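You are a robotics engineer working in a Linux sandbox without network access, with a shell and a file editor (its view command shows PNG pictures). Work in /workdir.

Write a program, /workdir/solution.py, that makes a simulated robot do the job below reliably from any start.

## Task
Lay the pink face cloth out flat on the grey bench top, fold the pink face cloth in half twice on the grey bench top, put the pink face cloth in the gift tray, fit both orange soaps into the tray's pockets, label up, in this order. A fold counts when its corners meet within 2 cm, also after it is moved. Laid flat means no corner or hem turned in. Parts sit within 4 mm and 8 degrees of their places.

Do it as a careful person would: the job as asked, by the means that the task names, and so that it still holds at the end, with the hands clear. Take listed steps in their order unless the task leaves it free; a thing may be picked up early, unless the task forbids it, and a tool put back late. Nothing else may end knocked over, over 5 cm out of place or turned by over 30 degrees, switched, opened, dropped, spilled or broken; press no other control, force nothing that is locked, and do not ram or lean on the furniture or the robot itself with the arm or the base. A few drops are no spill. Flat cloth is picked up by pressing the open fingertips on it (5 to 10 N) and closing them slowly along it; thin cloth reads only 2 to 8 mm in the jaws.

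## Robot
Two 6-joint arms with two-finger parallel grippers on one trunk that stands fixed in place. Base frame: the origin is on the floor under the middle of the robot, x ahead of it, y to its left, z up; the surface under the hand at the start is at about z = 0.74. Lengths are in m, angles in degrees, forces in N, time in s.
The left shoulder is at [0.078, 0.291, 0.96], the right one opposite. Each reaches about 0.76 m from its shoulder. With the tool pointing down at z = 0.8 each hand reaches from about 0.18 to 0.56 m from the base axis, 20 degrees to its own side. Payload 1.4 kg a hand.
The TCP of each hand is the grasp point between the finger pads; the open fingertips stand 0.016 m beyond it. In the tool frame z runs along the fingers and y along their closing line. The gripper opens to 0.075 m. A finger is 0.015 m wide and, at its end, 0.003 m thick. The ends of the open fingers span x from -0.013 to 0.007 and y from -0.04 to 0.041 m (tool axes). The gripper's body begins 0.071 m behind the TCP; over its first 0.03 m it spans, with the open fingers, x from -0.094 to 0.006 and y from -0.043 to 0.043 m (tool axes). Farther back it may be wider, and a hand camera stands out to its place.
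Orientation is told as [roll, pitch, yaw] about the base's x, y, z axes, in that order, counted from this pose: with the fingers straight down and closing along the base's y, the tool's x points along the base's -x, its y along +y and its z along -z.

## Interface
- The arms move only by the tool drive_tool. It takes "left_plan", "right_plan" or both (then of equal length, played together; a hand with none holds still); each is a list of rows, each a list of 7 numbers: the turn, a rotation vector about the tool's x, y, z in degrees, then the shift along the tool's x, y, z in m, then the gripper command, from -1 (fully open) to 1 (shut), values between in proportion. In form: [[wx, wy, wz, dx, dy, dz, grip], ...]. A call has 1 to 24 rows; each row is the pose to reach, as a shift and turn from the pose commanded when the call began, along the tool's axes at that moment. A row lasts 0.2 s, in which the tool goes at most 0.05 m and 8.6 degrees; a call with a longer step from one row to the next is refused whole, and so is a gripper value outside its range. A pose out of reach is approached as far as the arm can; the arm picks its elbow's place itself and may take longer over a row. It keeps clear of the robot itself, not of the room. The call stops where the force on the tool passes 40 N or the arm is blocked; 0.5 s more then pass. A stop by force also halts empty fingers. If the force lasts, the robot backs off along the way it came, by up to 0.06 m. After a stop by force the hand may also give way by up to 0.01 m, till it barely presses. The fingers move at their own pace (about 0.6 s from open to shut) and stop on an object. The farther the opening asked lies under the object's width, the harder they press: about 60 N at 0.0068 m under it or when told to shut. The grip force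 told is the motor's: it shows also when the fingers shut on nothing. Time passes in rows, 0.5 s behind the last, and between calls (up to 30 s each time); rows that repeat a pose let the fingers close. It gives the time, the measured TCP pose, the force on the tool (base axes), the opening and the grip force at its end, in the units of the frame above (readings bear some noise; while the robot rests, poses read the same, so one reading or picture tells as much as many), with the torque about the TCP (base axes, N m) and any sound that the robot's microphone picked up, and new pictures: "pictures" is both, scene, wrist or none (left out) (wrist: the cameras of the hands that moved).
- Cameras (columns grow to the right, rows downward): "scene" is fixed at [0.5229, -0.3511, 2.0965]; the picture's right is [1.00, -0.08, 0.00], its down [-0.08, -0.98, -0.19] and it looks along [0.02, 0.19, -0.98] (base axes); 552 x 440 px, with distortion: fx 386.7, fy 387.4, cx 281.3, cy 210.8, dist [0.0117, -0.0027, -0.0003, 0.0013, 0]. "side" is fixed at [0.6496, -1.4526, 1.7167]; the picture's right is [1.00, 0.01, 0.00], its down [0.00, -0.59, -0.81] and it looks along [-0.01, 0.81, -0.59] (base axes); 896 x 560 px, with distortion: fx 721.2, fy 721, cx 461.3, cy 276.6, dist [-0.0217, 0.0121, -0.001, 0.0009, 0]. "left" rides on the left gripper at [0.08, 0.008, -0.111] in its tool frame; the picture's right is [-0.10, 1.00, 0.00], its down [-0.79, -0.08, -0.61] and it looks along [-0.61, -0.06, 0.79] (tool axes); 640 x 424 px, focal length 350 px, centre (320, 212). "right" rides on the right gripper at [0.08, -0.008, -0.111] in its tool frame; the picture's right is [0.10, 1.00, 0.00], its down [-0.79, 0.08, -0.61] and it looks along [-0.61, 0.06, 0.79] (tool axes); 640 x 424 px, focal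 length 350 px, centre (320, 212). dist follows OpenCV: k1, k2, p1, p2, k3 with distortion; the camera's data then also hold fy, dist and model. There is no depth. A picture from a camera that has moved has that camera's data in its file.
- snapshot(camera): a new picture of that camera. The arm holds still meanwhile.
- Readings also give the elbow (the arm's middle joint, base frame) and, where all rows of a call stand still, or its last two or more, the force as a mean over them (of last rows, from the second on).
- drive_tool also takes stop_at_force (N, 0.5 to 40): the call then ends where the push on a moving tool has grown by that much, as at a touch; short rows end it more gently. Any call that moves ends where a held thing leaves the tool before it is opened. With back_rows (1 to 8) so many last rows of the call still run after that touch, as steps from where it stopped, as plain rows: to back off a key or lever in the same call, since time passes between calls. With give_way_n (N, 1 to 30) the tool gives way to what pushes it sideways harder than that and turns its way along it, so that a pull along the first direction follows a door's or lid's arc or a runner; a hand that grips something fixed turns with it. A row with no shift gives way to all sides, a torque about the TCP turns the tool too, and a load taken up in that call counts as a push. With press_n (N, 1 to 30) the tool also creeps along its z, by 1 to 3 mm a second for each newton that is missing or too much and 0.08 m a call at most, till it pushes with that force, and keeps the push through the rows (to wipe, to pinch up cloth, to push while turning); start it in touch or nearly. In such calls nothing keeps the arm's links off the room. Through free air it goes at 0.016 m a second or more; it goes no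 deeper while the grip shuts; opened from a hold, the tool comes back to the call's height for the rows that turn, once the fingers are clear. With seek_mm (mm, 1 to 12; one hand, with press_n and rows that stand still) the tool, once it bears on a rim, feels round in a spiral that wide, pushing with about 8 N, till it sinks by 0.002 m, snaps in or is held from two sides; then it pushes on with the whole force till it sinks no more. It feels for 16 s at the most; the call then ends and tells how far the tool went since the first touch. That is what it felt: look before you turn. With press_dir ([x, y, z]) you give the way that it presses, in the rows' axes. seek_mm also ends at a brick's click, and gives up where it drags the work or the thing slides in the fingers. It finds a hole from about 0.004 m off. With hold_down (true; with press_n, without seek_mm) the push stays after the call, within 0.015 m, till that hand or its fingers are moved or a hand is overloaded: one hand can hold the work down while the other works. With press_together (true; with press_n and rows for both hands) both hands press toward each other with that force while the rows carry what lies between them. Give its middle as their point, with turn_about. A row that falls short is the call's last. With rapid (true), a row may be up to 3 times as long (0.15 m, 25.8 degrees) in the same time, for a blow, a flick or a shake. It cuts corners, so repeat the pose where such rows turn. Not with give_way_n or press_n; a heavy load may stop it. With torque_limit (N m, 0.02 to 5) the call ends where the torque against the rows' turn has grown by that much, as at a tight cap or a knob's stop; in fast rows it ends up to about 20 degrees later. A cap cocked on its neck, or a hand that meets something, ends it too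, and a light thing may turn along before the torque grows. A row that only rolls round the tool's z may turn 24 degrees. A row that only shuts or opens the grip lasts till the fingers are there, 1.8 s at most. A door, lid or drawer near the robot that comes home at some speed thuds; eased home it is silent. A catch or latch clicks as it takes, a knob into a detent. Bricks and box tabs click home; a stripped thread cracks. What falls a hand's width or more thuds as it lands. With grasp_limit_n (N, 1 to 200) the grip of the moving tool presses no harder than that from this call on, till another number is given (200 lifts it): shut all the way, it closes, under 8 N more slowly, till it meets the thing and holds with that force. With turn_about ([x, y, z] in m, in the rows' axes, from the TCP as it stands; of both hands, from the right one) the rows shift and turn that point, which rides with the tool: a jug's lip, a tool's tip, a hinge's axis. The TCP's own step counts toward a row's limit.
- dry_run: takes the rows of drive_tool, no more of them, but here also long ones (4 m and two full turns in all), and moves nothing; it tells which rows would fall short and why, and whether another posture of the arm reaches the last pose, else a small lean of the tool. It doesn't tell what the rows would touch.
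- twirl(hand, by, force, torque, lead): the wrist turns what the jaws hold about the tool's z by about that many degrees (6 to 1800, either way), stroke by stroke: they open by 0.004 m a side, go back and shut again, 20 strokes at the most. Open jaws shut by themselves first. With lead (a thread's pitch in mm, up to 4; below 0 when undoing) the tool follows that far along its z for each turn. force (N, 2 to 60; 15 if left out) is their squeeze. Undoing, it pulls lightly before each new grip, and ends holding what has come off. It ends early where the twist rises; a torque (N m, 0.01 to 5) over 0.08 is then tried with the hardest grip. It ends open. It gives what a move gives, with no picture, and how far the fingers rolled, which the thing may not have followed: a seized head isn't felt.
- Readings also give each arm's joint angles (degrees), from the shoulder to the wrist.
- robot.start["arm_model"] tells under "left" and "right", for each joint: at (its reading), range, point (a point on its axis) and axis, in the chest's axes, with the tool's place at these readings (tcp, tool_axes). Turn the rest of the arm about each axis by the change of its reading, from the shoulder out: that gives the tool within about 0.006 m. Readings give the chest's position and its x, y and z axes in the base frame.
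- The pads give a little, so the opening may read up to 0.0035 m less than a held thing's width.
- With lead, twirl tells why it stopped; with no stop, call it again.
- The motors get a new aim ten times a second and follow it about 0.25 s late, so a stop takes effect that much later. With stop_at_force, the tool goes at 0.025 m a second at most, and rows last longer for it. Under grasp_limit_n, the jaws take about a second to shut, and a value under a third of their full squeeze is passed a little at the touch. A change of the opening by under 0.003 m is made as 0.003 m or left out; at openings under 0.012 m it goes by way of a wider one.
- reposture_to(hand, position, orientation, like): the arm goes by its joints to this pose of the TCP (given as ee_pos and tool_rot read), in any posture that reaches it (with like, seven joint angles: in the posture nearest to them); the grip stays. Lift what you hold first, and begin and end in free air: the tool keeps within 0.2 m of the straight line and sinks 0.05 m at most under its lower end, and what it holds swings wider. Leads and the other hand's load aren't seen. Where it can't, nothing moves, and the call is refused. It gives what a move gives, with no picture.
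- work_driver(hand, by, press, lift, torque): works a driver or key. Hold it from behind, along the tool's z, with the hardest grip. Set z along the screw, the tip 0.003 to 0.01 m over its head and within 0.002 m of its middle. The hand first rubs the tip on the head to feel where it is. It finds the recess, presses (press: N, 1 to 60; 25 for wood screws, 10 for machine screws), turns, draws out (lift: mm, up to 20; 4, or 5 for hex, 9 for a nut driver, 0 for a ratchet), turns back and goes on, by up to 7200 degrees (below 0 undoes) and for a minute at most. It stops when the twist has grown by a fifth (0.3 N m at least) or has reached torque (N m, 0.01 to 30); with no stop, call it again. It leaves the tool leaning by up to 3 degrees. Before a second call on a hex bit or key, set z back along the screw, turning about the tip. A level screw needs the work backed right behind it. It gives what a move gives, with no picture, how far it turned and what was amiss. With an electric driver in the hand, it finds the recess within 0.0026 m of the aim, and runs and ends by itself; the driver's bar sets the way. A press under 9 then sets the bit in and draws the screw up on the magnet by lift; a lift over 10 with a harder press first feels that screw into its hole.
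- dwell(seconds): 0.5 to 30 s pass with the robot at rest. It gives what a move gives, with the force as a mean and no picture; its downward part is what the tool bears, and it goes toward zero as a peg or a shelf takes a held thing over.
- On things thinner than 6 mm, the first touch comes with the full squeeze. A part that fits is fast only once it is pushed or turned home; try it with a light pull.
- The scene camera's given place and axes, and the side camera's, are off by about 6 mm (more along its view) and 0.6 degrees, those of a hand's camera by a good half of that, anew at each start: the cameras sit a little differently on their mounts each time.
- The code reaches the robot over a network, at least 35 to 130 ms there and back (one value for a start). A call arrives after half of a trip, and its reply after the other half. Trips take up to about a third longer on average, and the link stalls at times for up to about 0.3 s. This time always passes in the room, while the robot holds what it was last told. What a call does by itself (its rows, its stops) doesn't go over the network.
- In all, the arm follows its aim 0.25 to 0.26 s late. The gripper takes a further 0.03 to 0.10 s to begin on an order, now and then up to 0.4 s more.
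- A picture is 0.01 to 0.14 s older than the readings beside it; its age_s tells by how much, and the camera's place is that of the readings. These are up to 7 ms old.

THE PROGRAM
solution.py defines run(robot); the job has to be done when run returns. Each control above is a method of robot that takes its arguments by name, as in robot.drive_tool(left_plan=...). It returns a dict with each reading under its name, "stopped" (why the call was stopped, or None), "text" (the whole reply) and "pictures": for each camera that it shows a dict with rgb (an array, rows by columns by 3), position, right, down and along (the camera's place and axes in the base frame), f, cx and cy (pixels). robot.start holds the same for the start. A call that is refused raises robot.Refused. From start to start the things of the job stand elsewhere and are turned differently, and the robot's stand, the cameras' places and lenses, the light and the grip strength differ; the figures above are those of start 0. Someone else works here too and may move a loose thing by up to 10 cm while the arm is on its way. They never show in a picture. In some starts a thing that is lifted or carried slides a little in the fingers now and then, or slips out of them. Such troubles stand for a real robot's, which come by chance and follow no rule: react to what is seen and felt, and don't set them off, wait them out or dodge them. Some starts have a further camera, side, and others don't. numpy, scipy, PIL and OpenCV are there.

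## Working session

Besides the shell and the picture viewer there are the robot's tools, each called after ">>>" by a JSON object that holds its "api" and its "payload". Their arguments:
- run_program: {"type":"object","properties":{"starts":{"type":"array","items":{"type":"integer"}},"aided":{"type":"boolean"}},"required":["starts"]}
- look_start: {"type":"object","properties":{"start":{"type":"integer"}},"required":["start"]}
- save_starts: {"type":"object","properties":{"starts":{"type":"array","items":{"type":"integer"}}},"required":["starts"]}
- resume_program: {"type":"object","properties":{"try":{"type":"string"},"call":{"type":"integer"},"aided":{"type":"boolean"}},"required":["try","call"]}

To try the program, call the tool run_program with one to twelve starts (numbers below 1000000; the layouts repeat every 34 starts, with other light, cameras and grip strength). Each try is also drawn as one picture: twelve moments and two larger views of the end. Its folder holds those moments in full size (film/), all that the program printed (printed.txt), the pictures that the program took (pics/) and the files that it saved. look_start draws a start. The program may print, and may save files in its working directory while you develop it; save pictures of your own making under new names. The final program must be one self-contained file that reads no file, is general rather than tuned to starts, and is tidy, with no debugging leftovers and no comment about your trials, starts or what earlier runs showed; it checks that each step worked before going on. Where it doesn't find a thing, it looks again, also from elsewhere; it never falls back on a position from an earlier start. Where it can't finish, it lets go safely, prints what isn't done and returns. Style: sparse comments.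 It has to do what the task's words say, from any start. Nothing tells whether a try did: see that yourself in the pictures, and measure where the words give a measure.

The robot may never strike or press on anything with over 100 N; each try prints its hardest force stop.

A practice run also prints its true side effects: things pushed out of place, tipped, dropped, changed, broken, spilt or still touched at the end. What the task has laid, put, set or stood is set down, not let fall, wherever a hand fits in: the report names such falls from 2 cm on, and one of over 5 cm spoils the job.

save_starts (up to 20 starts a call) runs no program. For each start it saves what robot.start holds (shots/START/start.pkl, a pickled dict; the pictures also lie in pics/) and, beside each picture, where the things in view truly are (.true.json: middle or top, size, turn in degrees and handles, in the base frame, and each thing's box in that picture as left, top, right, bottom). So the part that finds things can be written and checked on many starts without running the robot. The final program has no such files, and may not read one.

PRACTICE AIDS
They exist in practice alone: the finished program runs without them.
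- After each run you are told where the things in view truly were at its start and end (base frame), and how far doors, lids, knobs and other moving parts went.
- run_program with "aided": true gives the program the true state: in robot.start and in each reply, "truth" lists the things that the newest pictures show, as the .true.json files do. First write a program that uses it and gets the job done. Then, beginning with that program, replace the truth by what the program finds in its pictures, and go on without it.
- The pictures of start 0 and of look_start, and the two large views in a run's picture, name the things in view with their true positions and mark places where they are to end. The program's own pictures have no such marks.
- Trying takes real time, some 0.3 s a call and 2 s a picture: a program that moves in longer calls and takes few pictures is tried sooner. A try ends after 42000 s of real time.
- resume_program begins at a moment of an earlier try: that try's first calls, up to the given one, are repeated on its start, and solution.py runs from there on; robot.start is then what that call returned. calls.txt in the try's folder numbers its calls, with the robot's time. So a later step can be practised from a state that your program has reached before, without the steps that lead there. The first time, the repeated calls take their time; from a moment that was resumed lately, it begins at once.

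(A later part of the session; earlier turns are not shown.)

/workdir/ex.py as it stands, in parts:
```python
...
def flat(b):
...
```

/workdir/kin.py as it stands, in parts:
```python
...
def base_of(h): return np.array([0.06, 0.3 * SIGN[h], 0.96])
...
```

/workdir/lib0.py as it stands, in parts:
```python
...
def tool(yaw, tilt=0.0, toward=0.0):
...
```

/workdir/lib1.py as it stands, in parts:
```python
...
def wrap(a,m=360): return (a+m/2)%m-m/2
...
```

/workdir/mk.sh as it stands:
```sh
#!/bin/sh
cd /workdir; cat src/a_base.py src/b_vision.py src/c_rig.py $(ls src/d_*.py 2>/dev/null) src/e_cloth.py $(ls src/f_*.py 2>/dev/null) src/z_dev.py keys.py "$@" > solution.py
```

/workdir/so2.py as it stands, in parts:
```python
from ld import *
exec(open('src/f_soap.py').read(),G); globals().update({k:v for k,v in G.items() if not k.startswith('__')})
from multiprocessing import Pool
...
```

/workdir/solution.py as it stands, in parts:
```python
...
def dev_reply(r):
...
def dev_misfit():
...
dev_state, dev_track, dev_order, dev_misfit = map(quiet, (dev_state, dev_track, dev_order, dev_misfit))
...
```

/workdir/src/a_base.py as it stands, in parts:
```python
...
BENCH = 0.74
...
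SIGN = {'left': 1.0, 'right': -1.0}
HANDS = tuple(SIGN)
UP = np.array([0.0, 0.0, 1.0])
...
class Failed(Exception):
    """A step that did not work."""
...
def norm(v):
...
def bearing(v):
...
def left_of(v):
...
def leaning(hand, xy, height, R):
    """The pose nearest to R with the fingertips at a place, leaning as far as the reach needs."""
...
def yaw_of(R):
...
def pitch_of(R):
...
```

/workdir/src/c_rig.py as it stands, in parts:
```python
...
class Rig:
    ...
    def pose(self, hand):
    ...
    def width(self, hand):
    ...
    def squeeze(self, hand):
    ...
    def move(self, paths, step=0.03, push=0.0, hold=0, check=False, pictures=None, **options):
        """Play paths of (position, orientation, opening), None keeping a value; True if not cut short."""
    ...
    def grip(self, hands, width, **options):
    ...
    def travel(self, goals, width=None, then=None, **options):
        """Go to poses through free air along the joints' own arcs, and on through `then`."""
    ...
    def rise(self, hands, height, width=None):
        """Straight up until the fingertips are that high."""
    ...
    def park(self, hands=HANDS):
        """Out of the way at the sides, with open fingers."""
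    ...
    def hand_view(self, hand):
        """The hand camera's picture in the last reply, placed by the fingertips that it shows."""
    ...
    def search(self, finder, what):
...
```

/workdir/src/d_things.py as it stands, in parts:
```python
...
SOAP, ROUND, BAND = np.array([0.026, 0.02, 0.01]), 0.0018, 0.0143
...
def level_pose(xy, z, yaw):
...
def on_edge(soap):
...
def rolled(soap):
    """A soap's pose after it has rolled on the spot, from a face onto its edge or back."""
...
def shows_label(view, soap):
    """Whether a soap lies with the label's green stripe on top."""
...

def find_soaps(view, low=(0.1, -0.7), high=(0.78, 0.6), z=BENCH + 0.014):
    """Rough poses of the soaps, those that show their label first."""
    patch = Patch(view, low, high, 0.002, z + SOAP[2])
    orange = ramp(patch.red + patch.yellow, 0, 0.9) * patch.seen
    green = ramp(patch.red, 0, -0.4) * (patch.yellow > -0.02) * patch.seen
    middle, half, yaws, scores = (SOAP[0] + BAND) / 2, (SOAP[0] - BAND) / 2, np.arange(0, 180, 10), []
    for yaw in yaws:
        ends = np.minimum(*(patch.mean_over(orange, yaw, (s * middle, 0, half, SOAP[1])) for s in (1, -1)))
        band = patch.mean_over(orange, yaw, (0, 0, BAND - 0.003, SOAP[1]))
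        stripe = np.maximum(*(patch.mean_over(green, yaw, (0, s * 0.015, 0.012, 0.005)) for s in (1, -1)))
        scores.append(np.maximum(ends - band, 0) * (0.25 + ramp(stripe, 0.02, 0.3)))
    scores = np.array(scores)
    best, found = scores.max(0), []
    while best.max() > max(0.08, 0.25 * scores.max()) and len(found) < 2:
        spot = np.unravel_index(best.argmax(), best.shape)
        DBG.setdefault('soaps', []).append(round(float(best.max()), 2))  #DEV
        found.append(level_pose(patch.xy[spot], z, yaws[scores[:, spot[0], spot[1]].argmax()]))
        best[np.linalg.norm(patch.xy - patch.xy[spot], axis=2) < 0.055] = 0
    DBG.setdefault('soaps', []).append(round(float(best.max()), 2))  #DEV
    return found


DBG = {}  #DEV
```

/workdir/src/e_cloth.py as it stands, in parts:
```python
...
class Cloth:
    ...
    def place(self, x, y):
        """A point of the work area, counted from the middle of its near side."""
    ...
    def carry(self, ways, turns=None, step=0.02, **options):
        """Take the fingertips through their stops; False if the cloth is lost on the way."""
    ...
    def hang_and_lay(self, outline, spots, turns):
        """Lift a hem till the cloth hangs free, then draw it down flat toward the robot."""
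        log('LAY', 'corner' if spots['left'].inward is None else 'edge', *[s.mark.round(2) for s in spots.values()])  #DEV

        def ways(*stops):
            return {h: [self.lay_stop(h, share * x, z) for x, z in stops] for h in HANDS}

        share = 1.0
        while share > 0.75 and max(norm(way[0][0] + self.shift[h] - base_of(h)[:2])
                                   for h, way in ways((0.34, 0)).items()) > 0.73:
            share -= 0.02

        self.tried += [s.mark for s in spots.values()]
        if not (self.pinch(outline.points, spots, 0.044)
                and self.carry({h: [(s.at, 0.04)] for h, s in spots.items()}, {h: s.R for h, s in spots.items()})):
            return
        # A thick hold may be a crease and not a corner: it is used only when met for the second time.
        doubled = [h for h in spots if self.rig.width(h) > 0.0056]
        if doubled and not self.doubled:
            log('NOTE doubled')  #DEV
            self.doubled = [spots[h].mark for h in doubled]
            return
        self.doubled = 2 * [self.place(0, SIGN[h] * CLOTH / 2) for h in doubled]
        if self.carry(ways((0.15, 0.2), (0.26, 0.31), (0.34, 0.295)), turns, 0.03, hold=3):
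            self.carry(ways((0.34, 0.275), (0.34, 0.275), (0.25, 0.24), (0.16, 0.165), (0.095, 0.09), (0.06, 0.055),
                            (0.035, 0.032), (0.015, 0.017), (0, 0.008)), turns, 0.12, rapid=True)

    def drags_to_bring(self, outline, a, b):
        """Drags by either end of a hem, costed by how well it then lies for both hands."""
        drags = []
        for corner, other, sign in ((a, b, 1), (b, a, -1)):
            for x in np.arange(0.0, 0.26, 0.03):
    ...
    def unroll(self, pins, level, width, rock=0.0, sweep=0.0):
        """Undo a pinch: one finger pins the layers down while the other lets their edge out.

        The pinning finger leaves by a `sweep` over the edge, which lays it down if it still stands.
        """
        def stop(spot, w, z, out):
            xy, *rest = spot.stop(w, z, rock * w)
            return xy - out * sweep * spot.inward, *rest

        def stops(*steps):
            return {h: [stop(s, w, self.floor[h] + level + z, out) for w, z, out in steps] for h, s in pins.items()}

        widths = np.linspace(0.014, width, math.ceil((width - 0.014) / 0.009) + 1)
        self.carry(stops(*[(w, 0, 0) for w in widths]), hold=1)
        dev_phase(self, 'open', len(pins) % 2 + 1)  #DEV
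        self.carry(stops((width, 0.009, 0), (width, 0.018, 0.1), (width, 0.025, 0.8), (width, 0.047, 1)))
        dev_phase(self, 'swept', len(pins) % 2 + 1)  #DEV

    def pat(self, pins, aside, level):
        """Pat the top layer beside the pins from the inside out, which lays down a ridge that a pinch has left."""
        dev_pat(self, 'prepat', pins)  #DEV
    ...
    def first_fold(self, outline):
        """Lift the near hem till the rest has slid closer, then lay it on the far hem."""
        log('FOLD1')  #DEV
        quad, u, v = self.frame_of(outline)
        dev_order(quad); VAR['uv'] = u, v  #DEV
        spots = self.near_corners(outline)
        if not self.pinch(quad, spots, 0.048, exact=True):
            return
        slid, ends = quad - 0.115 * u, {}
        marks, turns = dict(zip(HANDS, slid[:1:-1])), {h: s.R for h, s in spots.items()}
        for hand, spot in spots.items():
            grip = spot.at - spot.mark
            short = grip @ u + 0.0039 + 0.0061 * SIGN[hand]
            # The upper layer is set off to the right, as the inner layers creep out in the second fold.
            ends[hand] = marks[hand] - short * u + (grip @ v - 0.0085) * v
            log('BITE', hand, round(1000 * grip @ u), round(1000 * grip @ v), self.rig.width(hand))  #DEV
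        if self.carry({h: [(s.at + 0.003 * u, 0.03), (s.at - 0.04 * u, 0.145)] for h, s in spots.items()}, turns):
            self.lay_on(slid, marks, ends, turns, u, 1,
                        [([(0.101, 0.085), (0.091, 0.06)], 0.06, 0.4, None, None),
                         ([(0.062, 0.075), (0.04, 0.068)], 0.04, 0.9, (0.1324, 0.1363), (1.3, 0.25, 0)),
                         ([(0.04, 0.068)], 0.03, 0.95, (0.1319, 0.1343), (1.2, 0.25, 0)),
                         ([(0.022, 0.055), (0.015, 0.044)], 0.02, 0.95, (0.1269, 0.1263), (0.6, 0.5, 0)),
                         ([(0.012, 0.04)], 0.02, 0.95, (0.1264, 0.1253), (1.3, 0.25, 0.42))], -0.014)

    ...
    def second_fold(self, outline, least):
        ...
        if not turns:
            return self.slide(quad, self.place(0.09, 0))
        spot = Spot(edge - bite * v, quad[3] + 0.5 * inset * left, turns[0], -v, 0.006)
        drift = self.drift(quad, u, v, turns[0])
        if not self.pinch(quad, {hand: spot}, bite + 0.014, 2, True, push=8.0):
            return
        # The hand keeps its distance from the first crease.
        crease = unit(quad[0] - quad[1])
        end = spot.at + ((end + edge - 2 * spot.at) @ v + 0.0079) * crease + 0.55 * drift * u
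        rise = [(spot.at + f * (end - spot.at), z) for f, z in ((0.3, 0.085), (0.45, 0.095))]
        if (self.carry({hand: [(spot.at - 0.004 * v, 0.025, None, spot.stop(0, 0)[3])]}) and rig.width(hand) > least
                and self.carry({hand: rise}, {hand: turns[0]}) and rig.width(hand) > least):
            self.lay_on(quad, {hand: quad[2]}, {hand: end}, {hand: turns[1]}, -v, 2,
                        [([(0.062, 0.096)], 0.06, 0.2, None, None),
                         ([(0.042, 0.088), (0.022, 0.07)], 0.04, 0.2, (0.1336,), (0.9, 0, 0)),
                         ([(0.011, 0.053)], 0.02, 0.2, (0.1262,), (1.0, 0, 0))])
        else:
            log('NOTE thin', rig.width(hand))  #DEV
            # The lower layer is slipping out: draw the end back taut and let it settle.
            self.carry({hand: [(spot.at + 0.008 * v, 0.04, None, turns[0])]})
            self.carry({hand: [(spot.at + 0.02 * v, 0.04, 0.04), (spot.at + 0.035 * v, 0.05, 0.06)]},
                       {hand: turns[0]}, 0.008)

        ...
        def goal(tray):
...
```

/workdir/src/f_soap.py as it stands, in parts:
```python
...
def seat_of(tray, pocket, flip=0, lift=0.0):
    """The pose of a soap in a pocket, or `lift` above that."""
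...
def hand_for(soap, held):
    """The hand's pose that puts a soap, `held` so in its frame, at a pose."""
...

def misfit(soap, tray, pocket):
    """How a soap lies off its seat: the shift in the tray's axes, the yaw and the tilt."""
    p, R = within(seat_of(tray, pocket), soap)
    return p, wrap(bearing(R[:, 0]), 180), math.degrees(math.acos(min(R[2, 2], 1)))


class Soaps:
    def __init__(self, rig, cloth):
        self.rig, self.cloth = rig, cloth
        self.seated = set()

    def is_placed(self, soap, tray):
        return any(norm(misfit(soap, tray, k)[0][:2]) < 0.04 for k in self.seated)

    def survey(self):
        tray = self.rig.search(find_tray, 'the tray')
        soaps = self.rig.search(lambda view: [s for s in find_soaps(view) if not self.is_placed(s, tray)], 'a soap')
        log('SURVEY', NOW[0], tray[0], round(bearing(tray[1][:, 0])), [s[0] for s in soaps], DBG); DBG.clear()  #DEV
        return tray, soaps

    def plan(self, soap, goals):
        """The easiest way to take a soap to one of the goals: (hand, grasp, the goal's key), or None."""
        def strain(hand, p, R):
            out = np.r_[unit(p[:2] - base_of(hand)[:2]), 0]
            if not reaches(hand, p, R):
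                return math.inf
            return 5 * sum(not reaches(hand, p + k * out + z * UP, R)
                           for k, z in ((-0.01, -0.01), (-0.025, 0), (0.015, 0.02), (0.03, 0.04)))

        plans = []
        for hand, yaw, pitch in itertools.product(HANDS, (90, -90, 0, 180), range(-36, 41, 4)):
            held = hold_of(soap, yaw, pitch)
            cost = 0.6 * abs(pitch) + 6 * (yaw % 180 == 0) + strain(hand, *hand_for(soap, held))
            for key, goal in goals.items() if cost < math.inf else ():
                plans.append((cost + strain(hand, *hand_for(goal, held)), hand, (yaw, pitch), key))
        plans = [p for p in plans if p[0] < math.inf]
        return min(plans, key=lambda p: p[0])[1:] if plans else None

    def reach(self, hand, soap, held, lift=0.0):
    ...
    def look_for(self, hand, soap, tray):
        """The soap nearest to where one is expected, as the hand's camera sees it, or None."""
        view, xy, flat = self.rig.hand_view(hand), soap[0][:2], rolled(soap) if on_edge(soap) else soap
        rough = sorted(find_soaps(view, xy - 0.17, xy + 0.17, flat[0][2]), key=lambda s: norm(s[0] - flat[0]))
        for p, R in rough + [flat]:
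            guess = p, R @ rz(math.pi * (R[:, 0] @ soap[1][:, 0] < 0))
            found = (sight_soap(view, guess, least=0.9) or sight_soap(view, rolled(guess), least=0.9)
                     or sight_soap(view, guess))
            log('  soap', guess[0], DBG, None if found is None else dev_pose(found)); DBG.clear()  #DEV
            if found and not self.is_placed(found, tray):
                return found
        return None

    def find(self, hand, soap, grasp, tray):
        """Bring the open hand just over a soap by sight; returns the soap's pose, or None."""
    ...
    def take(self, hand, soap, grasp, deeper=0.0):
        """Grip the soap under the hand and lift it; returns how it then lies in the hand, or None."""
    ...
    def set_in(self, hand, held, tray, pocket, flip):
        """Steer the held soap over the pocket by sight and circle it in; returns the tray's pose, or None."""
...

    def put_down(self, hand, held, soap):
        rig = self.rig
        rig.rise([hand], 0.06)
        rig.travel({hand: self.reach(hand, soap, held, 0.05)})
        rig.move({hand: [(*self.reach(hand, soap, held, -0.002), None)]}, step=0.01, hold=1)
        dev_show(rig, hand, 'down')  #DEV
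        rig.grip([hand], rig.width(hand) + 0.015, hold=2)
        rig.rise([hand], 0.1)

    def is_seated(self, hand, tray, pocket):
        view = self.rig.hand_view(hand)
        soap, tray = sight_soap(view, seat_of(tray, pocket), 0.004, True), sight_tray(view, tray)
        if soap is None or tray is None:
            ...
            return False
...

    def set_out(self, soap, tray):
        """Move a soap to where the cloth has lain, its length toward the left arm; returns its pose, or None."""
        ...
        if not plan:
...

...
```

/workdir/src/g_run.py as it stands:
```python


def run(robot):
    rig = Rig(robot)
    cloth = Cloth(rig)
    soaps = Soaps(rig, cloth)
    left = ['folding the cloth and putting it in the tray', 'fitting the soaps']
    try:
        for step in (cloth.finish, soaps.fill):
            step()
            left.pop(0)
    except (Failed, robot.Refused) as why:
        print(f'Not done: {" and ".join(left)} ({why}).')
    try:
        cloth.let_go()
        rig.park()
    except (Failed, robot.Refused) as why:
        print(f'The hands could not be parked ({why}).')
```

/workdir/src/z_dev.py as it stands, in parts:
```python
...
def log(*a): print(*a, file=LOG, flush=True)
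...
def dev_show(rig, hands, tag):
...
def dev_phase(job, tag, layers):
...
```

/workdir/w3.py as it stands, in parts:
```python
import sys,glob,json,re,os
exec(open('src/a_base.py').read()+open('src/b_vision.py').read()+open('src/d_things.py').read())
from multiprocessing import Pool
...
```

```bash
cd /workdir; cat src/a_base.py; sed -n 1,114p src/z_dev.py | grep -n "def "
```

```text
"""Spread a face cloth, fold it twice, lay it in the gift tray and seat two soaps."""
import itertools
import math
import re

import cv2
import numpy as np
from scipy.optimize import least_squares
from scipy.spatial.transform import Rotation as Rot

BENCH = 0.74
TIP = 0.016
SPAN = 0.075
CLOTH = 0.265
SIGN = {'left': 1.0, 'right': -1.0}
HANDS = tuple(SIGN)
UP = np.array([0.0, 0.0, 1.0])
DOWN = np.diag([-1.0, 1.0, -1.0])


class Failed(Exception):
    """A step that did not work."""


# ---------------------------------------------------------------- geometry

def norm(v):
    return float(np.linalg.norm(v))


def unit(v):
    return np.asarray(v, float) / max(norm(v), 1e-9)


def bearing(v):
    return math.degrees(math.atan2(v[1], v[0]))


def heading(a):
    return np.array([math.cos(math.radians(a)), math.sin(math.radians(a))])


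def left_of(v):
    return np.array([-v[1], v[0]])


def wrap(a, period=360):
    return (a + period / 2) % period - period / 2


def rx(a):
    c, s = math.cos(a), math.sin(a)
    return np.array([[1, 0, 0], [0, c, -s], [0, s, c]])


def ry(a):
    c, s = math.cos(a), math.sin(a)
    return np.array([[c, 0, s], [0, 1, 0], [-s, 0, c]])


def rz(a):
    c, s = math.cos(a), math.sin(a)
    return np.array([[c, -s, 0], [s, c, 0], [0, 0, 1]])


def turn_of(vector):
    return cv2.Rodrigues(np.asarray(vector, float))[0]


def turn_between(a, b):
    return Rot.from_matrix(a.T @ b).as_rotvec()


def tool(yaw, pitch=0.0, roll=0.0):
    """Fingers down and closing across `yaw`; pitch points them along it, roll to its left."""
    return rz(math.radians(yaw)) @ rx(math.radians(roll)) @ ry(-math.radians(pitch)) @ DOWN


def over(xy, height, R):
    """TCP position that has the fingertips `height` above the bench at xy."""
    return np.array([xy[0], xy[1], BENCH + height]) - TIP * R[:, 2]


def tips(p, R):
    return p + TIP * R[:, 2]


# ---------------------------------------------------------------- arm model

UPPER, FORE, WRIST, BEND = 0.264, 0.2522, 0.0737, math.radians(13.76)
HAND = np.array([0.044, 0.0, 0.1666])
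LIMITS = np.radians([[-144, 169], [-84, 114], [38, 171], [-82, 82], [7, 173], [-112, 112]])
STIFFNESS = np.array([80.0, 80.0, 80.0, 10.0, 10.0, 10.0])
FRICTION = np.radians([0.3, 1.2, 0.9, 0.65, 0.4, 0.55])
# Spheres round the gripper, the wrist and the camera: tool x, y, z and radius.
BULK = np.array([[0, 0.03, 0, 0.012], [0, -0.03, 0, 0.012], [-0.02, 0.04, -0.09, 0.022],
                 [-0.02, -0.04, -0.09, 0.022], [-0.06, 0, -0.095, 0.045],
                 [-0.044, 0, -0.1666, 0.069], [0.09, 0, -0.111, 0.02]])
PLATFORM = np.array([0.175, 0.41, 0.865])


def base_of(hand):
    return np.array([0.06, 0.3 * SIGN[hand], 0.96])


def forward(hand, q):
    """TCP position, orientation and position Jacobian at joint angles q."""
    s = SIGN[hand]
    A = rz(-s * q[0])

    def link(a):
        return A[:, 0] * math.sin(a) + UP * math.cos(a)

    shoulder = base_of(hand) + 0.02 * A[:, 0]
    elbow = shoulder + UPPER * link(q[1])
    knuckle = elbow + FORE * link(q[1] + q[2] - BEND)
    pitch = q[1] + q[2] + q[3]
    wrist = knuckle + WRIST * link(pitch)
    B = A @ ry(pitch - math.pi)
    C = B @ rx(s * (q[4] - math.pi / 2))
    R = C @ rz(s * q[5]) @ DOWN
    p = wrist + R @ HAND
    axes = np.array([-s * UP, A[:, 1], A[:, 1], A[:, 1], s * B[:, 0], s * C[:, 2]])
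    points = np.array([base_of(hand), shoulder, elbow, knuckle, wrist, wrist])
    return p, R, np.cross(axes, p - points).T


def inverse(hand, p, R):
    s = SIGN[hand]
    w = p - R @ HAND - base_of(hand)
    azimuth = math.atan2(w[1], w[0])
    M = rz(-azimuth) @ R @ DOWN
    pitch = math.atan2(M[0, 2], M[2, 2]) + math.pi
    x = math.hypot(w[0], w[1]) - 0.02 - WRIST * math.sin(pitch)
    z = w[2] - WRIST * math.cos(pitch)
    k = (x * x + z * z - UPPER ** 2 - FORE ** 2) / (2 * UPPER * FORE)
    if abs(k) > 1:
        return None
    bend = math.acos(k)
    lift = math.atan2(x, z) - math.atan2(FORE * math.sin(bend), UPPER + FORE * k)
    side = math.asin(-max(-1.0, min(1.0, M[1, 2])))
    return np.array([-s * azimuth, lift, bend + BEND, pitch - lift - bend - BEND,
                     s * side + math.pi / 2, s * math.atan2(M[1, 0], M[1, 1])])


def reaches(hand, p, R):
    q = inverse(hand, p, R)
    if q is None or (q < LIMITS[:, 0]).any() or (q > LIMITS[:, 1]).any():
        return False
    centres = p + BULK[:, :3] @ R.T
    beyond = np.maximum(np.c_[centres[:, 0], abs(centres[:, 1]), centres[:, 2]] - PLATFORM, 0)
    post = np.linalg.norm(centres[:, :2] - base_of(hand)[:2], axis=1) - 0.06
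    return bool((np.minimum(np.linalg.norm(beyond, axis=1), post) > BULK[:, 3]).all())


def gap_between(a, b):
    """Free room between two grippers at poses a and b."""
    ca, cb = a[0] + BULK[:, :3] @ a[1].T, b[0] + BULK[:, :3] @ b[1].T
    return float((np.linalg.norm(ca[:, None] - cb, axis=2) - BULK[:, 3, None] - BULK[:, 3]).min())


def leaning(hand, xy, height, R):
    """The pose nearest to R with the fingertips at a place, leaning as far as the reach needs."""
    out = unit(np.asarray(xy) - base_of(hand)[:2])
    axis = np.array([out[1], -out[0], 0])
    for twist in (0, 10, -10, 20, -20, 35, -35):
        for tilt in [*range(0, 76, 2), *range(-2, -30, -2)]:
            Q = turn_of(axis * math.radians(tilt)) @ rz(math.radians(twist)) @ R
            if reaches(hand, over(xy, height, Q), Q):
                return over(xy, height, Q), Q
    raise Failed(f'the {hand} hand cannot reach [{xy[0]:.2f}, {xy[1]:.2f}]')


def grasps(hand, xy, wanted, slack=0):
    """Ways to set the fingertips down at xy, near one of the (yaw, roll) wanted: (cost, orientation)."""
    found = []
    margin = 0.012 * unit(np.asarray(xy) - base_of(hand)[:2])
    for rank, (yaw, roll) in enumerate(wanted):
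        for off in range(-slack, slack + 1, 10 if slack > 20 else 5):
            for pitch in range(-32, 37, 4):
                R = tool(yaw + off, pitch, roll)
                if all(reaches(hand, over(xy + k * margin, z, R), R) for k, z in ((-0.5, -0.02), (1, 0), (1, 0.04))):
                    found.append((abs(off) + 0.7 * abs(pitch) + 12 * rank, R))
    return sorted(found, key=lambda f: f[0])


def across(direction):
    """Both ways of closing the fingers across a direction."""
    return [(bearing(direction), 0), (bearing(direction) + 180, 0)]


def along(inward, lean):
    """Both ways of closing the fingers along a direction, pointing into it by `lean`."""
    return [(bearing(inward) - 90, lean), (bearing(inward) + 90, -lean)]


def yaw_of(R):
    return bearing(R[:, 1]) - 90


def pitch_of(R):
    return math.degrees(math.asin(R[:2, 2] @ heading(yaw_of(R))))


4:def log(*a): print(*a, file=LOG, flush=True)
5:def dev_reply(r):
14:def dev_show(rig, hands, tag):
18:def dev_side(rig):
21:def dev_outline(o):
26:def dev_gaps(tag, u, v):
31:def which(robot):
35:def dev_pose(pose): return f"{(pose[0] * 1000).round(1)} {Rot.from_matrix(pose[1]).as_euler('xyz', degrees=True).round(1)}".replace('  ', ' ')
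36:def dev_misfit():
43:def dev_resync(rig):
48:def true_pairs(u, v):
54:def dev_state(tag, u, v):
66:def dev_track(tag, job, u, v):
72:def dev_order(quad):
76:def dev_bite(job, spots, u, v):
80:def dev_view(job, tag, hand, xy, way):
86:def dev_tray(job, o):
89:def quiet(f):
90:    def g(*a, **k):
95:def dev_crease(job, quad, u, v, turns):
108:def dev_phase(job, tag, layers):
112:def dev_pat(job, tag, pins):
```

```bash
cd /workdir; for f in d_things e_cloth f_soap; do cp src/$f.py v/${f}_087.py; done; cat j5.py; python3 j5.py 087 085 086 084 082; cat t8.py | head -40
```

```text
import numpy as np,sys
from q import rows
from scipy.optimize import minimize
np.set_printoptions(suppress=True,precision=1,linewidth=150)
def comp(F): 
    Ba,Bx,Ca,Cx,Da,Dx=F.T
    return np.c_[Ba,Ca-Da,(Ca+Da-Ba)/2,Bx,Dx-Cx,(Cx+Dx-Bx)/2]
def back(K):
    Ba,cd,ma,Bx,dc,mx=K.T
    return np.c_[Ba,Bx,ma+Ba/2+cd/2,mx+Bx/2-dc/2,ma+Ba/2-cd/2,mx+Bx/2+dc/2]
def data(runs):
    S=[c for c in rows(runs) if 'stow' in c and c['stowm']<30 and c['fold2m']<30]
    return np.c_[comp(np.array([c['fold2'] for c in S])),comp(np.array([c['stow']-c['fold2'] for c in S])),np.array([c['f1'] for c in S])]
now=sys.argv[1].split(','); others=sys.argv[2:]
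Z=data(now); mu=Z.mean(0); R=np.vstack([Z-mu]+[(lambda z:z-z.mean(0))(data([r])) for r in others])
print('        BAal CDal midal BAx DCx midx')
print('f2 ',mu[:6],R[:,:6].std(0)); print('d  ',mu[6:12],R[:,6:12].std(0)); print('f1 ',mu[12:],R[:,12:].std(0)); print('fin',mu[:6]+mu[6:12],(R[:,:6]+R[:,6:12]).std(0),len(Z),len(R))
rng=np.random.default_rng(0); N=40000; E=rng.multivariate_normal(np.zeros(16),np.cov(R.T),N)
def mx(P):
    P=np.concatenate([np.zeros((len(P),1,2)),P.reshape(-1,3,2)],1)
    return np.max([np.linalg.norm(P[:,i]-P[:,j],axis=1) for i in range(4) for j in range(i)],0)
def parts(x):
    m=mu.copy(); m[0]+=x[0]; m[1]-=x[0]; m[2:6]+=x[1:]; m[12]-=x[2]; m[13]+=x[0]; m[14]+=x[3]; m[15]+=x[0]; X=m+E
    ok=lambda g:1/(1+np.exp((g-20.2)/0.5))
    return ok(np.maximum(np.hypot(X[:,12],X[:,13]),np.hypot(X[:,14],X[:,15]))),ok(mx(back(X[:,:6]))),ok(mx(back(X[:,:6]+X[:,6:12])))
for w in (0,0.4,1):
    def f(x):
        a,b,c=parts(x); return -np.mean((1-w+w*a)*b*c)
    r=minimize(f,np.zeros(5)+.5,method='Powell',options=dict(xtol=0.05,ftol=1e-4)); print(w,'shift BAal midal BAx DCx midx',r.x,round(-r.fun*100),round(-f(np.zeros(5))*100),[round(100*p.mean()) for p in parts(r.x)])
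        BAal CDal midal BAx DCx midx
f2  [ -9.6 -12.2   1.1  -0.3   0.4   1.6] [3.5 3.  2.8 4.7 5.5 4. ]
d   [-0.4 -1.8  0.5  0.4 -6.2 -4.8] [4.  2.3 2.9 2.7 2.4 2.2]
f1  [  1.  -10.9   6.  -13. ] [4.1 4.  5.4 3.5]
fin [-10.  -14.    1.5   0.1  -5.8  -3.2] [3.9 3.8 4.  5.3 5.2 4.2] 11 57
0 shift BAal midal BAx DCx midx [-1.7 -1.6 -2.6  4.5  1.1] 77 66 [63, 93, 82]
0.4 shift BAal midal BAx DCx midx [-0.8 -1.5 -3.4  2.   1.4] 68 62 [77, 94, 79]
1 shift BAal midal BAx DCx midx [ 0.1 -1.3 -4.   0.3  1.5] 59 56 [85, 93, 74]
from t4 import *
R=load(sys.argv[1:])
for c in R:
    r,s=c['name'].split('_'); t=open(f'runs/{r}_start{s}/log.txt').read(); c['v']=(re.findall(r'VARIANT (\d+)',t) or ['-'])[0]
for c in sorted(R,key=lambda c:c['v']):
    T=c['tr']; s=c['s']; t=T[-1]
    print(c['name'].ljust(9),c['v'],'L',*[f'{x:4.0f}' for x in c['sp'][:,0]],'R',*[f'{x:4.0f}' for x in c['sp'][:,1]],f"| last CD {t[3]-t[6]:.0f},{t[4]-t[7]:.0f} BA {t[14]-t[17]:.0f},{t[15]-t[18]:.0f} | dD {c['pr'][10]-t[6]:.0f},{c['pr'][11]-t[7]:.0f} dA {c['pr'][8]-t[17]:.0f},{c['pr'][9]-t[18]:.0f} | BA",*[f'{x:3.0f}' for x in s[:2]],'CD',*[f'{x:3.0f}' for x in s[2:4]],'z',*[f'{x:.0f}' for x in s[5:7]], *(['f2',*[f'{x:3.0f}' for x in c['f2']]] if c['f2'] else []))
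for v in sorted({c['v'] for c in R}):
    X=np.array([c['s'][:4] for c in R if c['v']==v]); print(v,len(X),X.mean(0).round(1),X.std(0).round(1))
```

```bash
cd /workdir; sed 's/^print(.        BAal/mu[10]+=float(__import__("os").environ["DX"]); mu[11]+=float(__import__("os").environ["DX"])\/2\n&/' j5.py > j6.py; for d in 3 6; do DX=$d python3 j6.py 087 085 086 084 082 | tail -3; done
```

```text
0 shift BAal midal BAx DCx midx [-1.5 -1.4 -2.7  3.1  0.6] 80 74 [69, 94, 83]
0.4 shift BAal midal BAx DCx midx [-0.7 -1.3 -3.8  0.5  0.7] 72 69 [82, 94, 81]
1 shift BAal midal BAx DCx midx [ 0.1 -1.1 -4.2 -1.1  0.8] 65 62 [88, 93, 77]
0 shift BAal midal BAx DCx midx [-1.5 -1.3 -2.9  1.3 -0.1] 81 77 [76, 95, 84]
0.4 shift BAal midal BAx DCx midx [-0.7 -1.2 -3.8 -0.9 -0.1] 75 73 [85, 94, 82]
1 shift BAal midal BAx DCx midx [ 0.1 -1.1 -4.2 -2.5 -0.1] 69 66 [90, 93, 80]
```

```bash
cd /workdir; python3 - <<'E'
import re
def sub(path, pairs):
    t=open(path).read()
    for a,b in pairs:
        assert t.count(a)==1,(path,a,t.count(a))
        t=t.replace(a,b)
    open(path,'w').write(t)
sub('src/d_things.py',[
("def find_soaps(view, low=(0.1, -0.7), high=(0.78, 0.6), z=BENCH + 0.014):","def find_soaps(view, low=(0.1, -0.7), high=(0.78, 0.6), z=BENCH + 0.014, share=0.0):"),
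("while best.max() > max(0.08, 0.25 * scores.max()) and len(found) < 2:","while best.max() > max(0.045, share * scores.max()) and len(found) < 4:"),
])
t=open('src/f_soap.py').read()
a=t.index("class Soaps:"); b=t.index("    def plan(self")
t=t[:a]+'''class Soaps:
    def __init__(self, rig, cloth):
        self.rig, self.cloth = rig, cloth
        self.seated, self.missed, self.tried = set(), [], []

    def clearing(self):
        """Where the cloth has lain."""
        return self.cloth.place(0.05, -0.07)

    def is_placed(self, soap, tray):
        return any(norm(misfit(soap, tray, k)[0][:2]) < 0.04 for k in self.seated)

    def survey(self):
        """The tray and the soap that is to go next."""
        def loose(view):
            return [soap for soap in find_soaps(view) if not self.is_placed(soap, tray)
                    and sum(norm(soap[0][:2] - xy) < 0.04 for xy in self.missed) < 2]

        tray = self.rig.search(find_tray, 'the tray')
        soaps = self.rig.search(loose, 'a soap')
        log('SURVEY', NOW[0], tray[0], round(bearing(tray[1][:, 0])), [s[0] for s in soaps], DBG); DBG.clear()  #DEV
        return tray, min(soaps, key=lambda soap: norm(soap[0][:2] - self.clearing()) > 0.06)

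'''+t[b:]
a=t.index("    def put_down(self"); b=t.index("    def is_seated(self")
t=t[:a]+'''    def put_down(self, hand, held, foot, R):
        """Set the held soap down over a point of the bench, with the hand turned as near to R as it can be."""
        rig, turn = self.rig, leaning(hand, foot[:2], 0.0, R)[1] @ held[1]
        soap = foot + abs(turn[2]) @ SOAP * UP, turn
        rig.rise([hand], 0.07)
        rig.travel({hand: self.reach(hand, soap, held, 0.06)})
        rig.move({hand: [(*self.reach(hand, soap, held, -0.002), None)]}, step=0.01, hold=1)
        dev_show(rig, hand, 'down')  #DEV
        rig.grip([hand], rig.width(hand) + 0.015, hold=2)
        rig.rise([hand], 0.1)

'''+t[b:]
a=t.index("    def set_out(self")
t=t[:a]+'''    def set_out(self, hand, held):
        """Set the held soap down in the clearing, its length toward the left arm; returns its rough pose."""
        xy, R = self.clearing(), self.rig.arms[hand].goal[1]
        own, wanted = (bearing(xy - base_of(h)[:2]) for h in (hand, 'left'))
        yaw = own + wrap(wanted - own + yaw_of(R) - bearing((R @ held[1])[:, 0]), 180)
        log('SETOUT', hand, round(yaw), round(pitch_of(R)))  #DEV
        self.put_down(hand, held, np.r_[xy, BENCH + self.cloth.lift[hand]], tool(yaw, pitch_of(R)))
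        return level_pose(xy, BENCH + SOAP[2], wanted)

    def turn_up(self, soap, tray):
        """Roll a soap on till its label shows: it is taken leaning one way and left leaning the other."""
        rig, hand = self.rig, 'left'
        rig.park(['right'])
        for _ in range(4):
            soap = self.find(hand, soap, (90, 0), tray)
            if not soap or shows_label(rig.hand_view(hand), soap):
                return
            log('TIP', on_edge(soap), DBG, [(s['centre'], s['tilt']) for s in TRUTH.get('soaps', [])]); DBG.clear()  #DEV
            held = self.take(hand, soap, (90, 40), 0.003)
            if not held:
                return
            R = rig.arms[hand].goal[1]
            self.put_down(hand, held, foot_of(soap), tool(yaw_of(R), pitch_of(R) - 78))
            soap = rolled(soap)

    def move_one(self, rough, tray, hand, grasp, seat):
        """Take a soap to its seat; one that has none in reach, or hides its label, goes to the clearing."""
        log('PLAN', hand, grasp, seat)  #DEV
        rig, soap = self.rig, self.find(hand, rough, grasp, tray)
        if not soap:
            log('NOTE missed')  #DEV
            return self.missed.append(rough[0][:2])
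        upright = shows_label(rig.hand_view(hand), soap)
        log('  LABEL' if upright else 'NOTE no label', DBG); DBG.clear()  #DEV
        held = self.take(hand, soap, grasp)
        if held and not upright:
            self.turn_up(self.set_out(hand, held), tray)
        elif held and not seat:
            self.set_out(hand, held)
        elif held:
            tray = self.set_in(hand, held, tray, *seat)
            if tray and self.is_seated(hand, tray, seat[0]):
                self.seated.add(seat[0])
            elif rig.width(hand) > 0.03 and rig.squeeze(hand) > 3:
                rig.rise([hand], 0.09)
                self.put_down(hand, held, foot_of(soap), hand_for(soap, held)[1])

    def fill(self):
        for _ in range(14):
            tray, soap = self.survey()
            seats = {seat: seat_of(tray, *seat) for seat in itertools.product({0, 1} - self.seated, (0, 180))}
            plan, before = self.plan(soap, seats) or self.plan(soap, {None: soap}), len(self.seated)
            if plan:
                self.move_one(soap, tray, *plan)
                self.tried = [] if len(self.seated) > before else self.tried + [(plan[0], *plan[1])]
            else:
                self.missed.append(soap[0][:2])
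            if len(self.seated) == 2:
                return
        raise Failed(f'{2 - len(self.seated)} of the soaps not seated')
'''
open('src/f_soap.py','w').write(t)
sub('src/f_soap.py',[
("find_soaps(view, xy - 0.17, xy + 0.17, flat[0][2]), key=lambda s: norm(s[0] - flat[0]))",
 "find_soaps(view, xy - 0.17, xy + 0.17, flat[0][2], 0.25),\n                       key=lambda s: norm(s[0] - flat[0]))"),
("            cost = 0.6 * abs(pitch) + 6 * (yaw % 180 == 0) + strain(hand, *hand_for(soap, held))\n",
 "            cost = (0.6 * abs(pitch) + 6 * (yaw % 180 == 0) + strain(hand, *hand_for(soap, held))\n                    + 12 * sum((h, y) == (hand, yaw) and abs(p - pitch) < 6 for h, y, p in self.tried))\n"),
("def misfit(soap, tray, pocket):", '''def foot_of(soap):
    """The point under a resting soap."""
    return soap[0] - SOAP[2 - on_edge(soap)] * UP


def misfit(soap, tray, pocket):'''),
])
sub('src/e_cloth.py',[
("""        # A thick hold may be a crease""","""        if spots['left'].inward is None and min(map(self.rig.width, HANDS)) < 0.00235:
            log('NOTE thin corner')  #DEV
            return
        # A thick hold may be a crease"""),
("""(0.035, 0.032), (0.015, 0.017), (0, 0.008)), turns, 0.12, rapid=True)
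""","""(0.035, 0.032), (0.015, 0.017), (0, 0.008)), turns, 0.12, rapid=True)
        else:
            log('NOTE lay lost')  #DEV
            # What is still held is drawn out rather than let down in a heap.
            self.carry(ways((0.14, 0.13), (0, 0.02), (-0.03, 0.008)), turns, 0.03)
"""),
("0.0039 + 0.0061 * SIGN[hand]","0.0018 + 0.0068 * SIGN[hand]"),
("(grip @ v - 0.0085)","(grip @ v - 0.0092)"),
("(0.1324, 0.1363)","(0.1317, 0.1349)"),("(0.1319, 0.1343)","(0.1312, 0.1329)"),
("(0.1269, 0.1263)","(0.1262, 0.1249)"),("(0.1264, 0.1253)","(0.1257, 0.1239)"),
("+ 0.55 * drift * u","+ (0.55 * drift - 0.001) * u"),
("(0.1262,), (1.0, 0, 0)","(0.1252,), (1.0, 0, 0)"),
("""        dev_phase(self, 'open', len(pins) % 2 + 1)  #DEV
""","""        dev_phase(self, 'open', len(pins) % 2 + 1)  #DEV
        if VAR.get('drag') and list(pins) == ['right'] and level > 0.014:  #DEV
            s, (dz, dy) = pins['right'], VAR['drag']; xy, z, w, R = stops((width, -dz, 0))['right'][0]  #DEV
            s.at = s.at + dy * left_of(s.inward)  #DEV
            self.carry({'right': [(xy, z, w, R), (xy, z, w, R), (xy + dy * left_of(s.inward), z, w, R)]}, None, 0.003, hold=2)  #DEV
"""),
])
E
grep -n "0.1336\|0.1252" src/e_cloth.py; grep -n "'stow'\|fold2" q.py | head; cat src/z_dev.py | sed -n 1,66p
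```

```text
632:                         ([(0.042, 0.088), (0.022, 0.07)], 0.04, 0.2, (0.1336,), (0.9, 0, 0)),
633:                         ([(0.011, 0.053)], 0.02, 0.2, (0.1252,), (1.0, 0, 0))])
15:                elif 'max=' in l and (t=='fold2' or t not in c or t=='stow'): c[t]=np.array(n[:6]); c[t+'m']=n[6]; c[t+'z']=n[7:11]
26:    if 'stow' in c: print(c['name'],'f1',f(c['f1']),'|f2',f(c['fold2']),f"m{c['fold2m']:.0f}",'|d',f(c['stow']-c['fold2']),f"M{c['stowm']:.0f}",'|held',f(c['held']),f"w{c['w']:.1f} ez{c['ez']:.0f} ar{c['bed'][4]:.3f}",*c['notes'])
27:    else: print(c['name'],'f1',f(c.get('f1',[])),'|f2',f(c.get('fold2',[])),*c['notes'])
28:  S=[c for c in R if 'stow' in c and c['stowm']<35]
29:  for k,v in (('f1',[c['f1'] for c in S]),('f2',[c['fold2'] for c in S]),('d',[c['stow']-c['fold2'] for c in S]),('fin',[c['stow'] for c in S]),('bed',[c['bed'][:4] for c in S])):
31:  v=np.array([c['stow'] for c in S]); CD=v[:,2:4]-v[:,4:6]; CB=v[:,2:4]-v[:,0:2]
import time, traceback
np.set_printoptions(precision=3, suppress=True, linewidth=220)
LOG = open('log.txt', 'w'); T0 = time.time(); TRUTH = {}; NOW = [0]; VAR = {}
def log(*a): print(*a, file=LOG, flush=True)
def dev_reply(r):
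    NOW[0] = r.get('time_s', NOW[0])
    soaps = []
    for t in r.get('truth') or []:
        TRUTH[t['name']] = t
        if 'guest soap' in t['name']: soaps.append(t)
    if soaps: TRUTH['soaps'] = soaps
    extra = [l for l in r['text'].split('\n') if l.startswith(('stopped', 'left hand', 'right hand', 'sound', 'heard'))]
    if extra: log('  |', str(extra)[:230])
def dev_show(rig, hands, tag):
    for h in ([hands] if isinstance(hands, str) else hands):
        p, R = rig.pose(h); L = rig.reply
        log(f"  {tag:7s} t={L['time_s']:.0f} {h[0]} p={p} e={((p - rig.arms[h].goal[0]) * 1000).round(1)} rot={np.round(L[h + '_tool_rot'])} F={np.round(L.get(h + '_mean force', L[h + '_wrist_force']))} w={L[h + '_width']} ff={L[h + '_finger_force']}")
def dev_side(rig):
    try: dev_reply(rig.robot.snapshot(camera='side'))
    except Exception: pass
def dev_outline(o):
    c = TRUTH.get('pink face cloth'); s = ''
    if c:
        oc = np.array(c['own_corners']); s = f"open={c['lies_open']} top={c['top_z']} oc={oc.round(3).tolist()}"
    log(f"LOOK t={NOW[0]:.0f}/{time.time() - T0:.0f} area={o.area / CLOTH ** 2:.2f} angles={[round(k.angle) for k in o.corners]} {s}")
def dev_gaps(tag, u, v):
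    c = TRUTH.get('pink face cloth')
    if not c: return
    oc = np.array(c['own_corners']); B = np.array([u, v])
    log('GAPS', tag, ' '.join(f"{i}-{j}:{((B @ (oc[i, :2] - oc[j, :2])) * 1000).round().astype(int).tolist()}" for i, j in ((1, 0), (2, 3), (0, 3), (1, 2))), 'z', ((oc[:, 2] - BENCH) * 1000).round().astype(int).tolist(), 'max', round(1000 * max(norm(a[:2] - b[:2]) for a in oc for b in oc)))
def which(robot):
    k = np.array(robot.start['pictures']['scene']['position'])
    return min(KEYS, key=lambda i: np.linalg.norm(KEYS[i] - k))

def dev_pose(pose): return f"{(pose[0] * 1000).round(1)} {Rot.from_matrix(pose[1]).as_euler('xyz', degrees=True).round(1)}".replace('  ', ' ')
def dev_misfit():
    t = TRUTH.get('wooden gift tray')
    if not t: return ''
    tray = level_pose(t['centre'], 0.772, t['yaw'])
    fits = [(misfit(level_pose(s['centre'], s['centre'][2], s['yaw']), tray, k), s['tilt']) for s in TRUTH.get('soaps', []) for k in (0, 1)]
    return ' '.join(f"true {(f[0][0] * 1000).round(1)} {f[0][1]:.0f} {f[1]}" for f in fits if norm(f[0][0][:2]) < 0.04) + f" tray {t['centre'][:2]} {t['yaw']}"

def dev_resync(rig):
    for h in HANDS:
        R = tool(55 * SIGN[h]); p = over((0.21, 0.53 * SIGN[h]), 0.17, R)
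        rig.reply = rig.robot.reposture_to(hand=h, position=p.tolist(), orientation=Rot.from_matrix(R @ DOWN).as_euler('xyz', degrees=True).tolist())
        rig.arms[h].sent = rig.arms[h].goal = (p, R)
def true_pairs(u, v):
    """fold 1: {hand: top - bottom}"""
    oc = np.array(TRUTH['pink face cloth']['own_corners']); k = np.argsort(-oc[:, :2] @ v); out = {}
    for h, pair in zip(HANDS, (k[:2], k[2:])):
        b, t = pair[np.argsort(oc[pair, 2])]; out[h] = (t, b)
    return out
def dev_state(tag, u, v):
    c = TRUTH['pink face cloth']; oc = np.array(c['own_corners']); B = np.array([u, v]); P = VAR.get('pairs')
    if not P: return
    r = lambda a: np.round(np.asarray(a) * 1000).astype(int).tolist()
    A, Bq, C, D = P['right'][1], P['right'][0], P['left'][0], P['left'][1]
    d = lambda i, j: r(B @ (oc[i, :2] - oc[j, :2]))
    far = norm(oc[A, :2] - oc[D, :2]) > 0.15
    log('ST', tag, f"B-A{d(Bq, A)} C-D{d(C, D)}" if far else f"B{d(Bq, A)} C{d(C, A)} D{d(D, A)} max={round(1000 * max(norm(a[:2] - b[:2]) for a in oc for b in oc))}",
        'z', r(oc[[A, Bq, C, D], 2] - BENCH), 'A', r(B @ oc[A, :2]), *(['D', r(B @ oc[D, :2])] if far else []), 'top', r(c['top_z'] - BENCH), f't={NOW[0]:.0f}')
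    SHOTS.append((NOW[0], tag, oc[[A, Bq, C, D]].tolist())); __import__('json').dump(SHOTS, open('shots.json', 'w'))
SHOTS = []
dev_gaps = dev_state
def dev_track(tag, job, u, v):
```

```bash
cd /workdir; python3 - <<'E'
import glob,re,collections
out=[]
for f in sorted(glob.glob('runs/0[678]*_start*/log.txt')):
    t=open(f).read()
    for m in re.finditer(r'LAY corner.*?(?=LOOK)',t,re.S):
        b=m.group(0); w=[float(x) for x in re.findall(r'carry .*? w=([\d.]+)',b)]
        if len(w)>=4: out.append((round(min(w[:2]),4),min(w[2:4])>0.0008 and len(w)>=6,f[5:18]))
out.sort(); print(len(out)); print(collections.Counter((round(o[0],4),o[1]) for o in out).most_common(40)); print([o for o in out if not o[1]])
E
cat > src/x54.py <<'E'
real_run=run
def run(robot):
    dev_reply(robot.start); VAR['cap']=CAP
    k=int(robot.start['pictures']['scene']['position'][0]*1e4)
    n=[(2,1,2,3)[k%4]+1]; j=int(abs(robot.start['pictures']['scene']['position'][1])*1e4)%2
    VAR['drag']=((0.003,0.007),(0.008,0.007))[j]; log('VARIANT',j,n[0]-1)
    real=shows_label
    def fake(view,soap):
        out=real(view,soap); n[0]-=1
        return False if n[0]>=0 else True if n[0]==-1 else out
    globals()['shows_label']=fake
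    try: real_run(robot)
    except Exception: log('  | EXC',traceback.format_exc()[-600:])
    log('END',NOW[0],dev_misfit())
CAP=900
E
./mk.sh src/g_run.py src/x54.py; W=0.0104 SEQ="[0,1,2,3,4,4,6]" python3 fake.py 4; grep EXC -A12 log.txt; tail -5 log.txt; python3 -m pyflakes solution.py 2>/dev/null | head
```

```text
47
[((0.0035, True), 6), ((0.0037, True), 4), ((0.004, True), 4), ((0.0034, True), 3), ((0.0036, True), 3), ((0.0042, True), 3), ((0.0043, True), 3), ((0.0046, True), 3), ((0.0041, True), 2), ((0.0045, True), 2), ((0.005, True), 2), ((0.0016, True), 1), ((0.0022, False), 1), ((0.0022, True), 1), ((0.0025, True), 1), ((0.0029, True), 1), ((0.0031, True), 1), ((0.0032, True), 1), ((0.0038, True), 1), ((0.0039, True), 1), ((0.0048, True), 1), ((0.0049, True), 1), ((0.0051, True), 1)]
[(0.0022, False, '087_start1196')]
Not done: fitting the soaps (a soap is not to be seen).
4 315.00000000000006
  carry   t=275 r p=[ 0.5   -0.25   0.786] e=[ 0.7 -0.   1.2] rot=[  3. -16.  10.] F=[ 0. -1. -1.] w=0.066 ff=0
LOOK t=280/5 area=0.27 angles=[99, 92, 83, 100] open=0.48 top=0.793 oc=[[0.624, 0.242, 0.742], [0.502, 0.247, 0.746], [0.527, 0.112, 0.743], [0.686, 0.118, 0.743]]
ST stow B[25, 157] C[162, 156] D[134, 37] max=225 z [3, 3, 6, 2] A [-17, -696] top 53 t=280
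BED along -69.0 73.0 across -69.0 73.0 area 0.274 overhang -0.024 tray [ 0.445 -0.244]
END 315.00000000000006  tray [0.444, -0.238] -79.0
```

```bash
cd /workdir; ls -d runs/087_* | sed 's/.*start//' | tr '\n' ','
```

```text
1192,1194,1196,1198,1200,1201,1203,1204,1206,1210,1213,1217,
```

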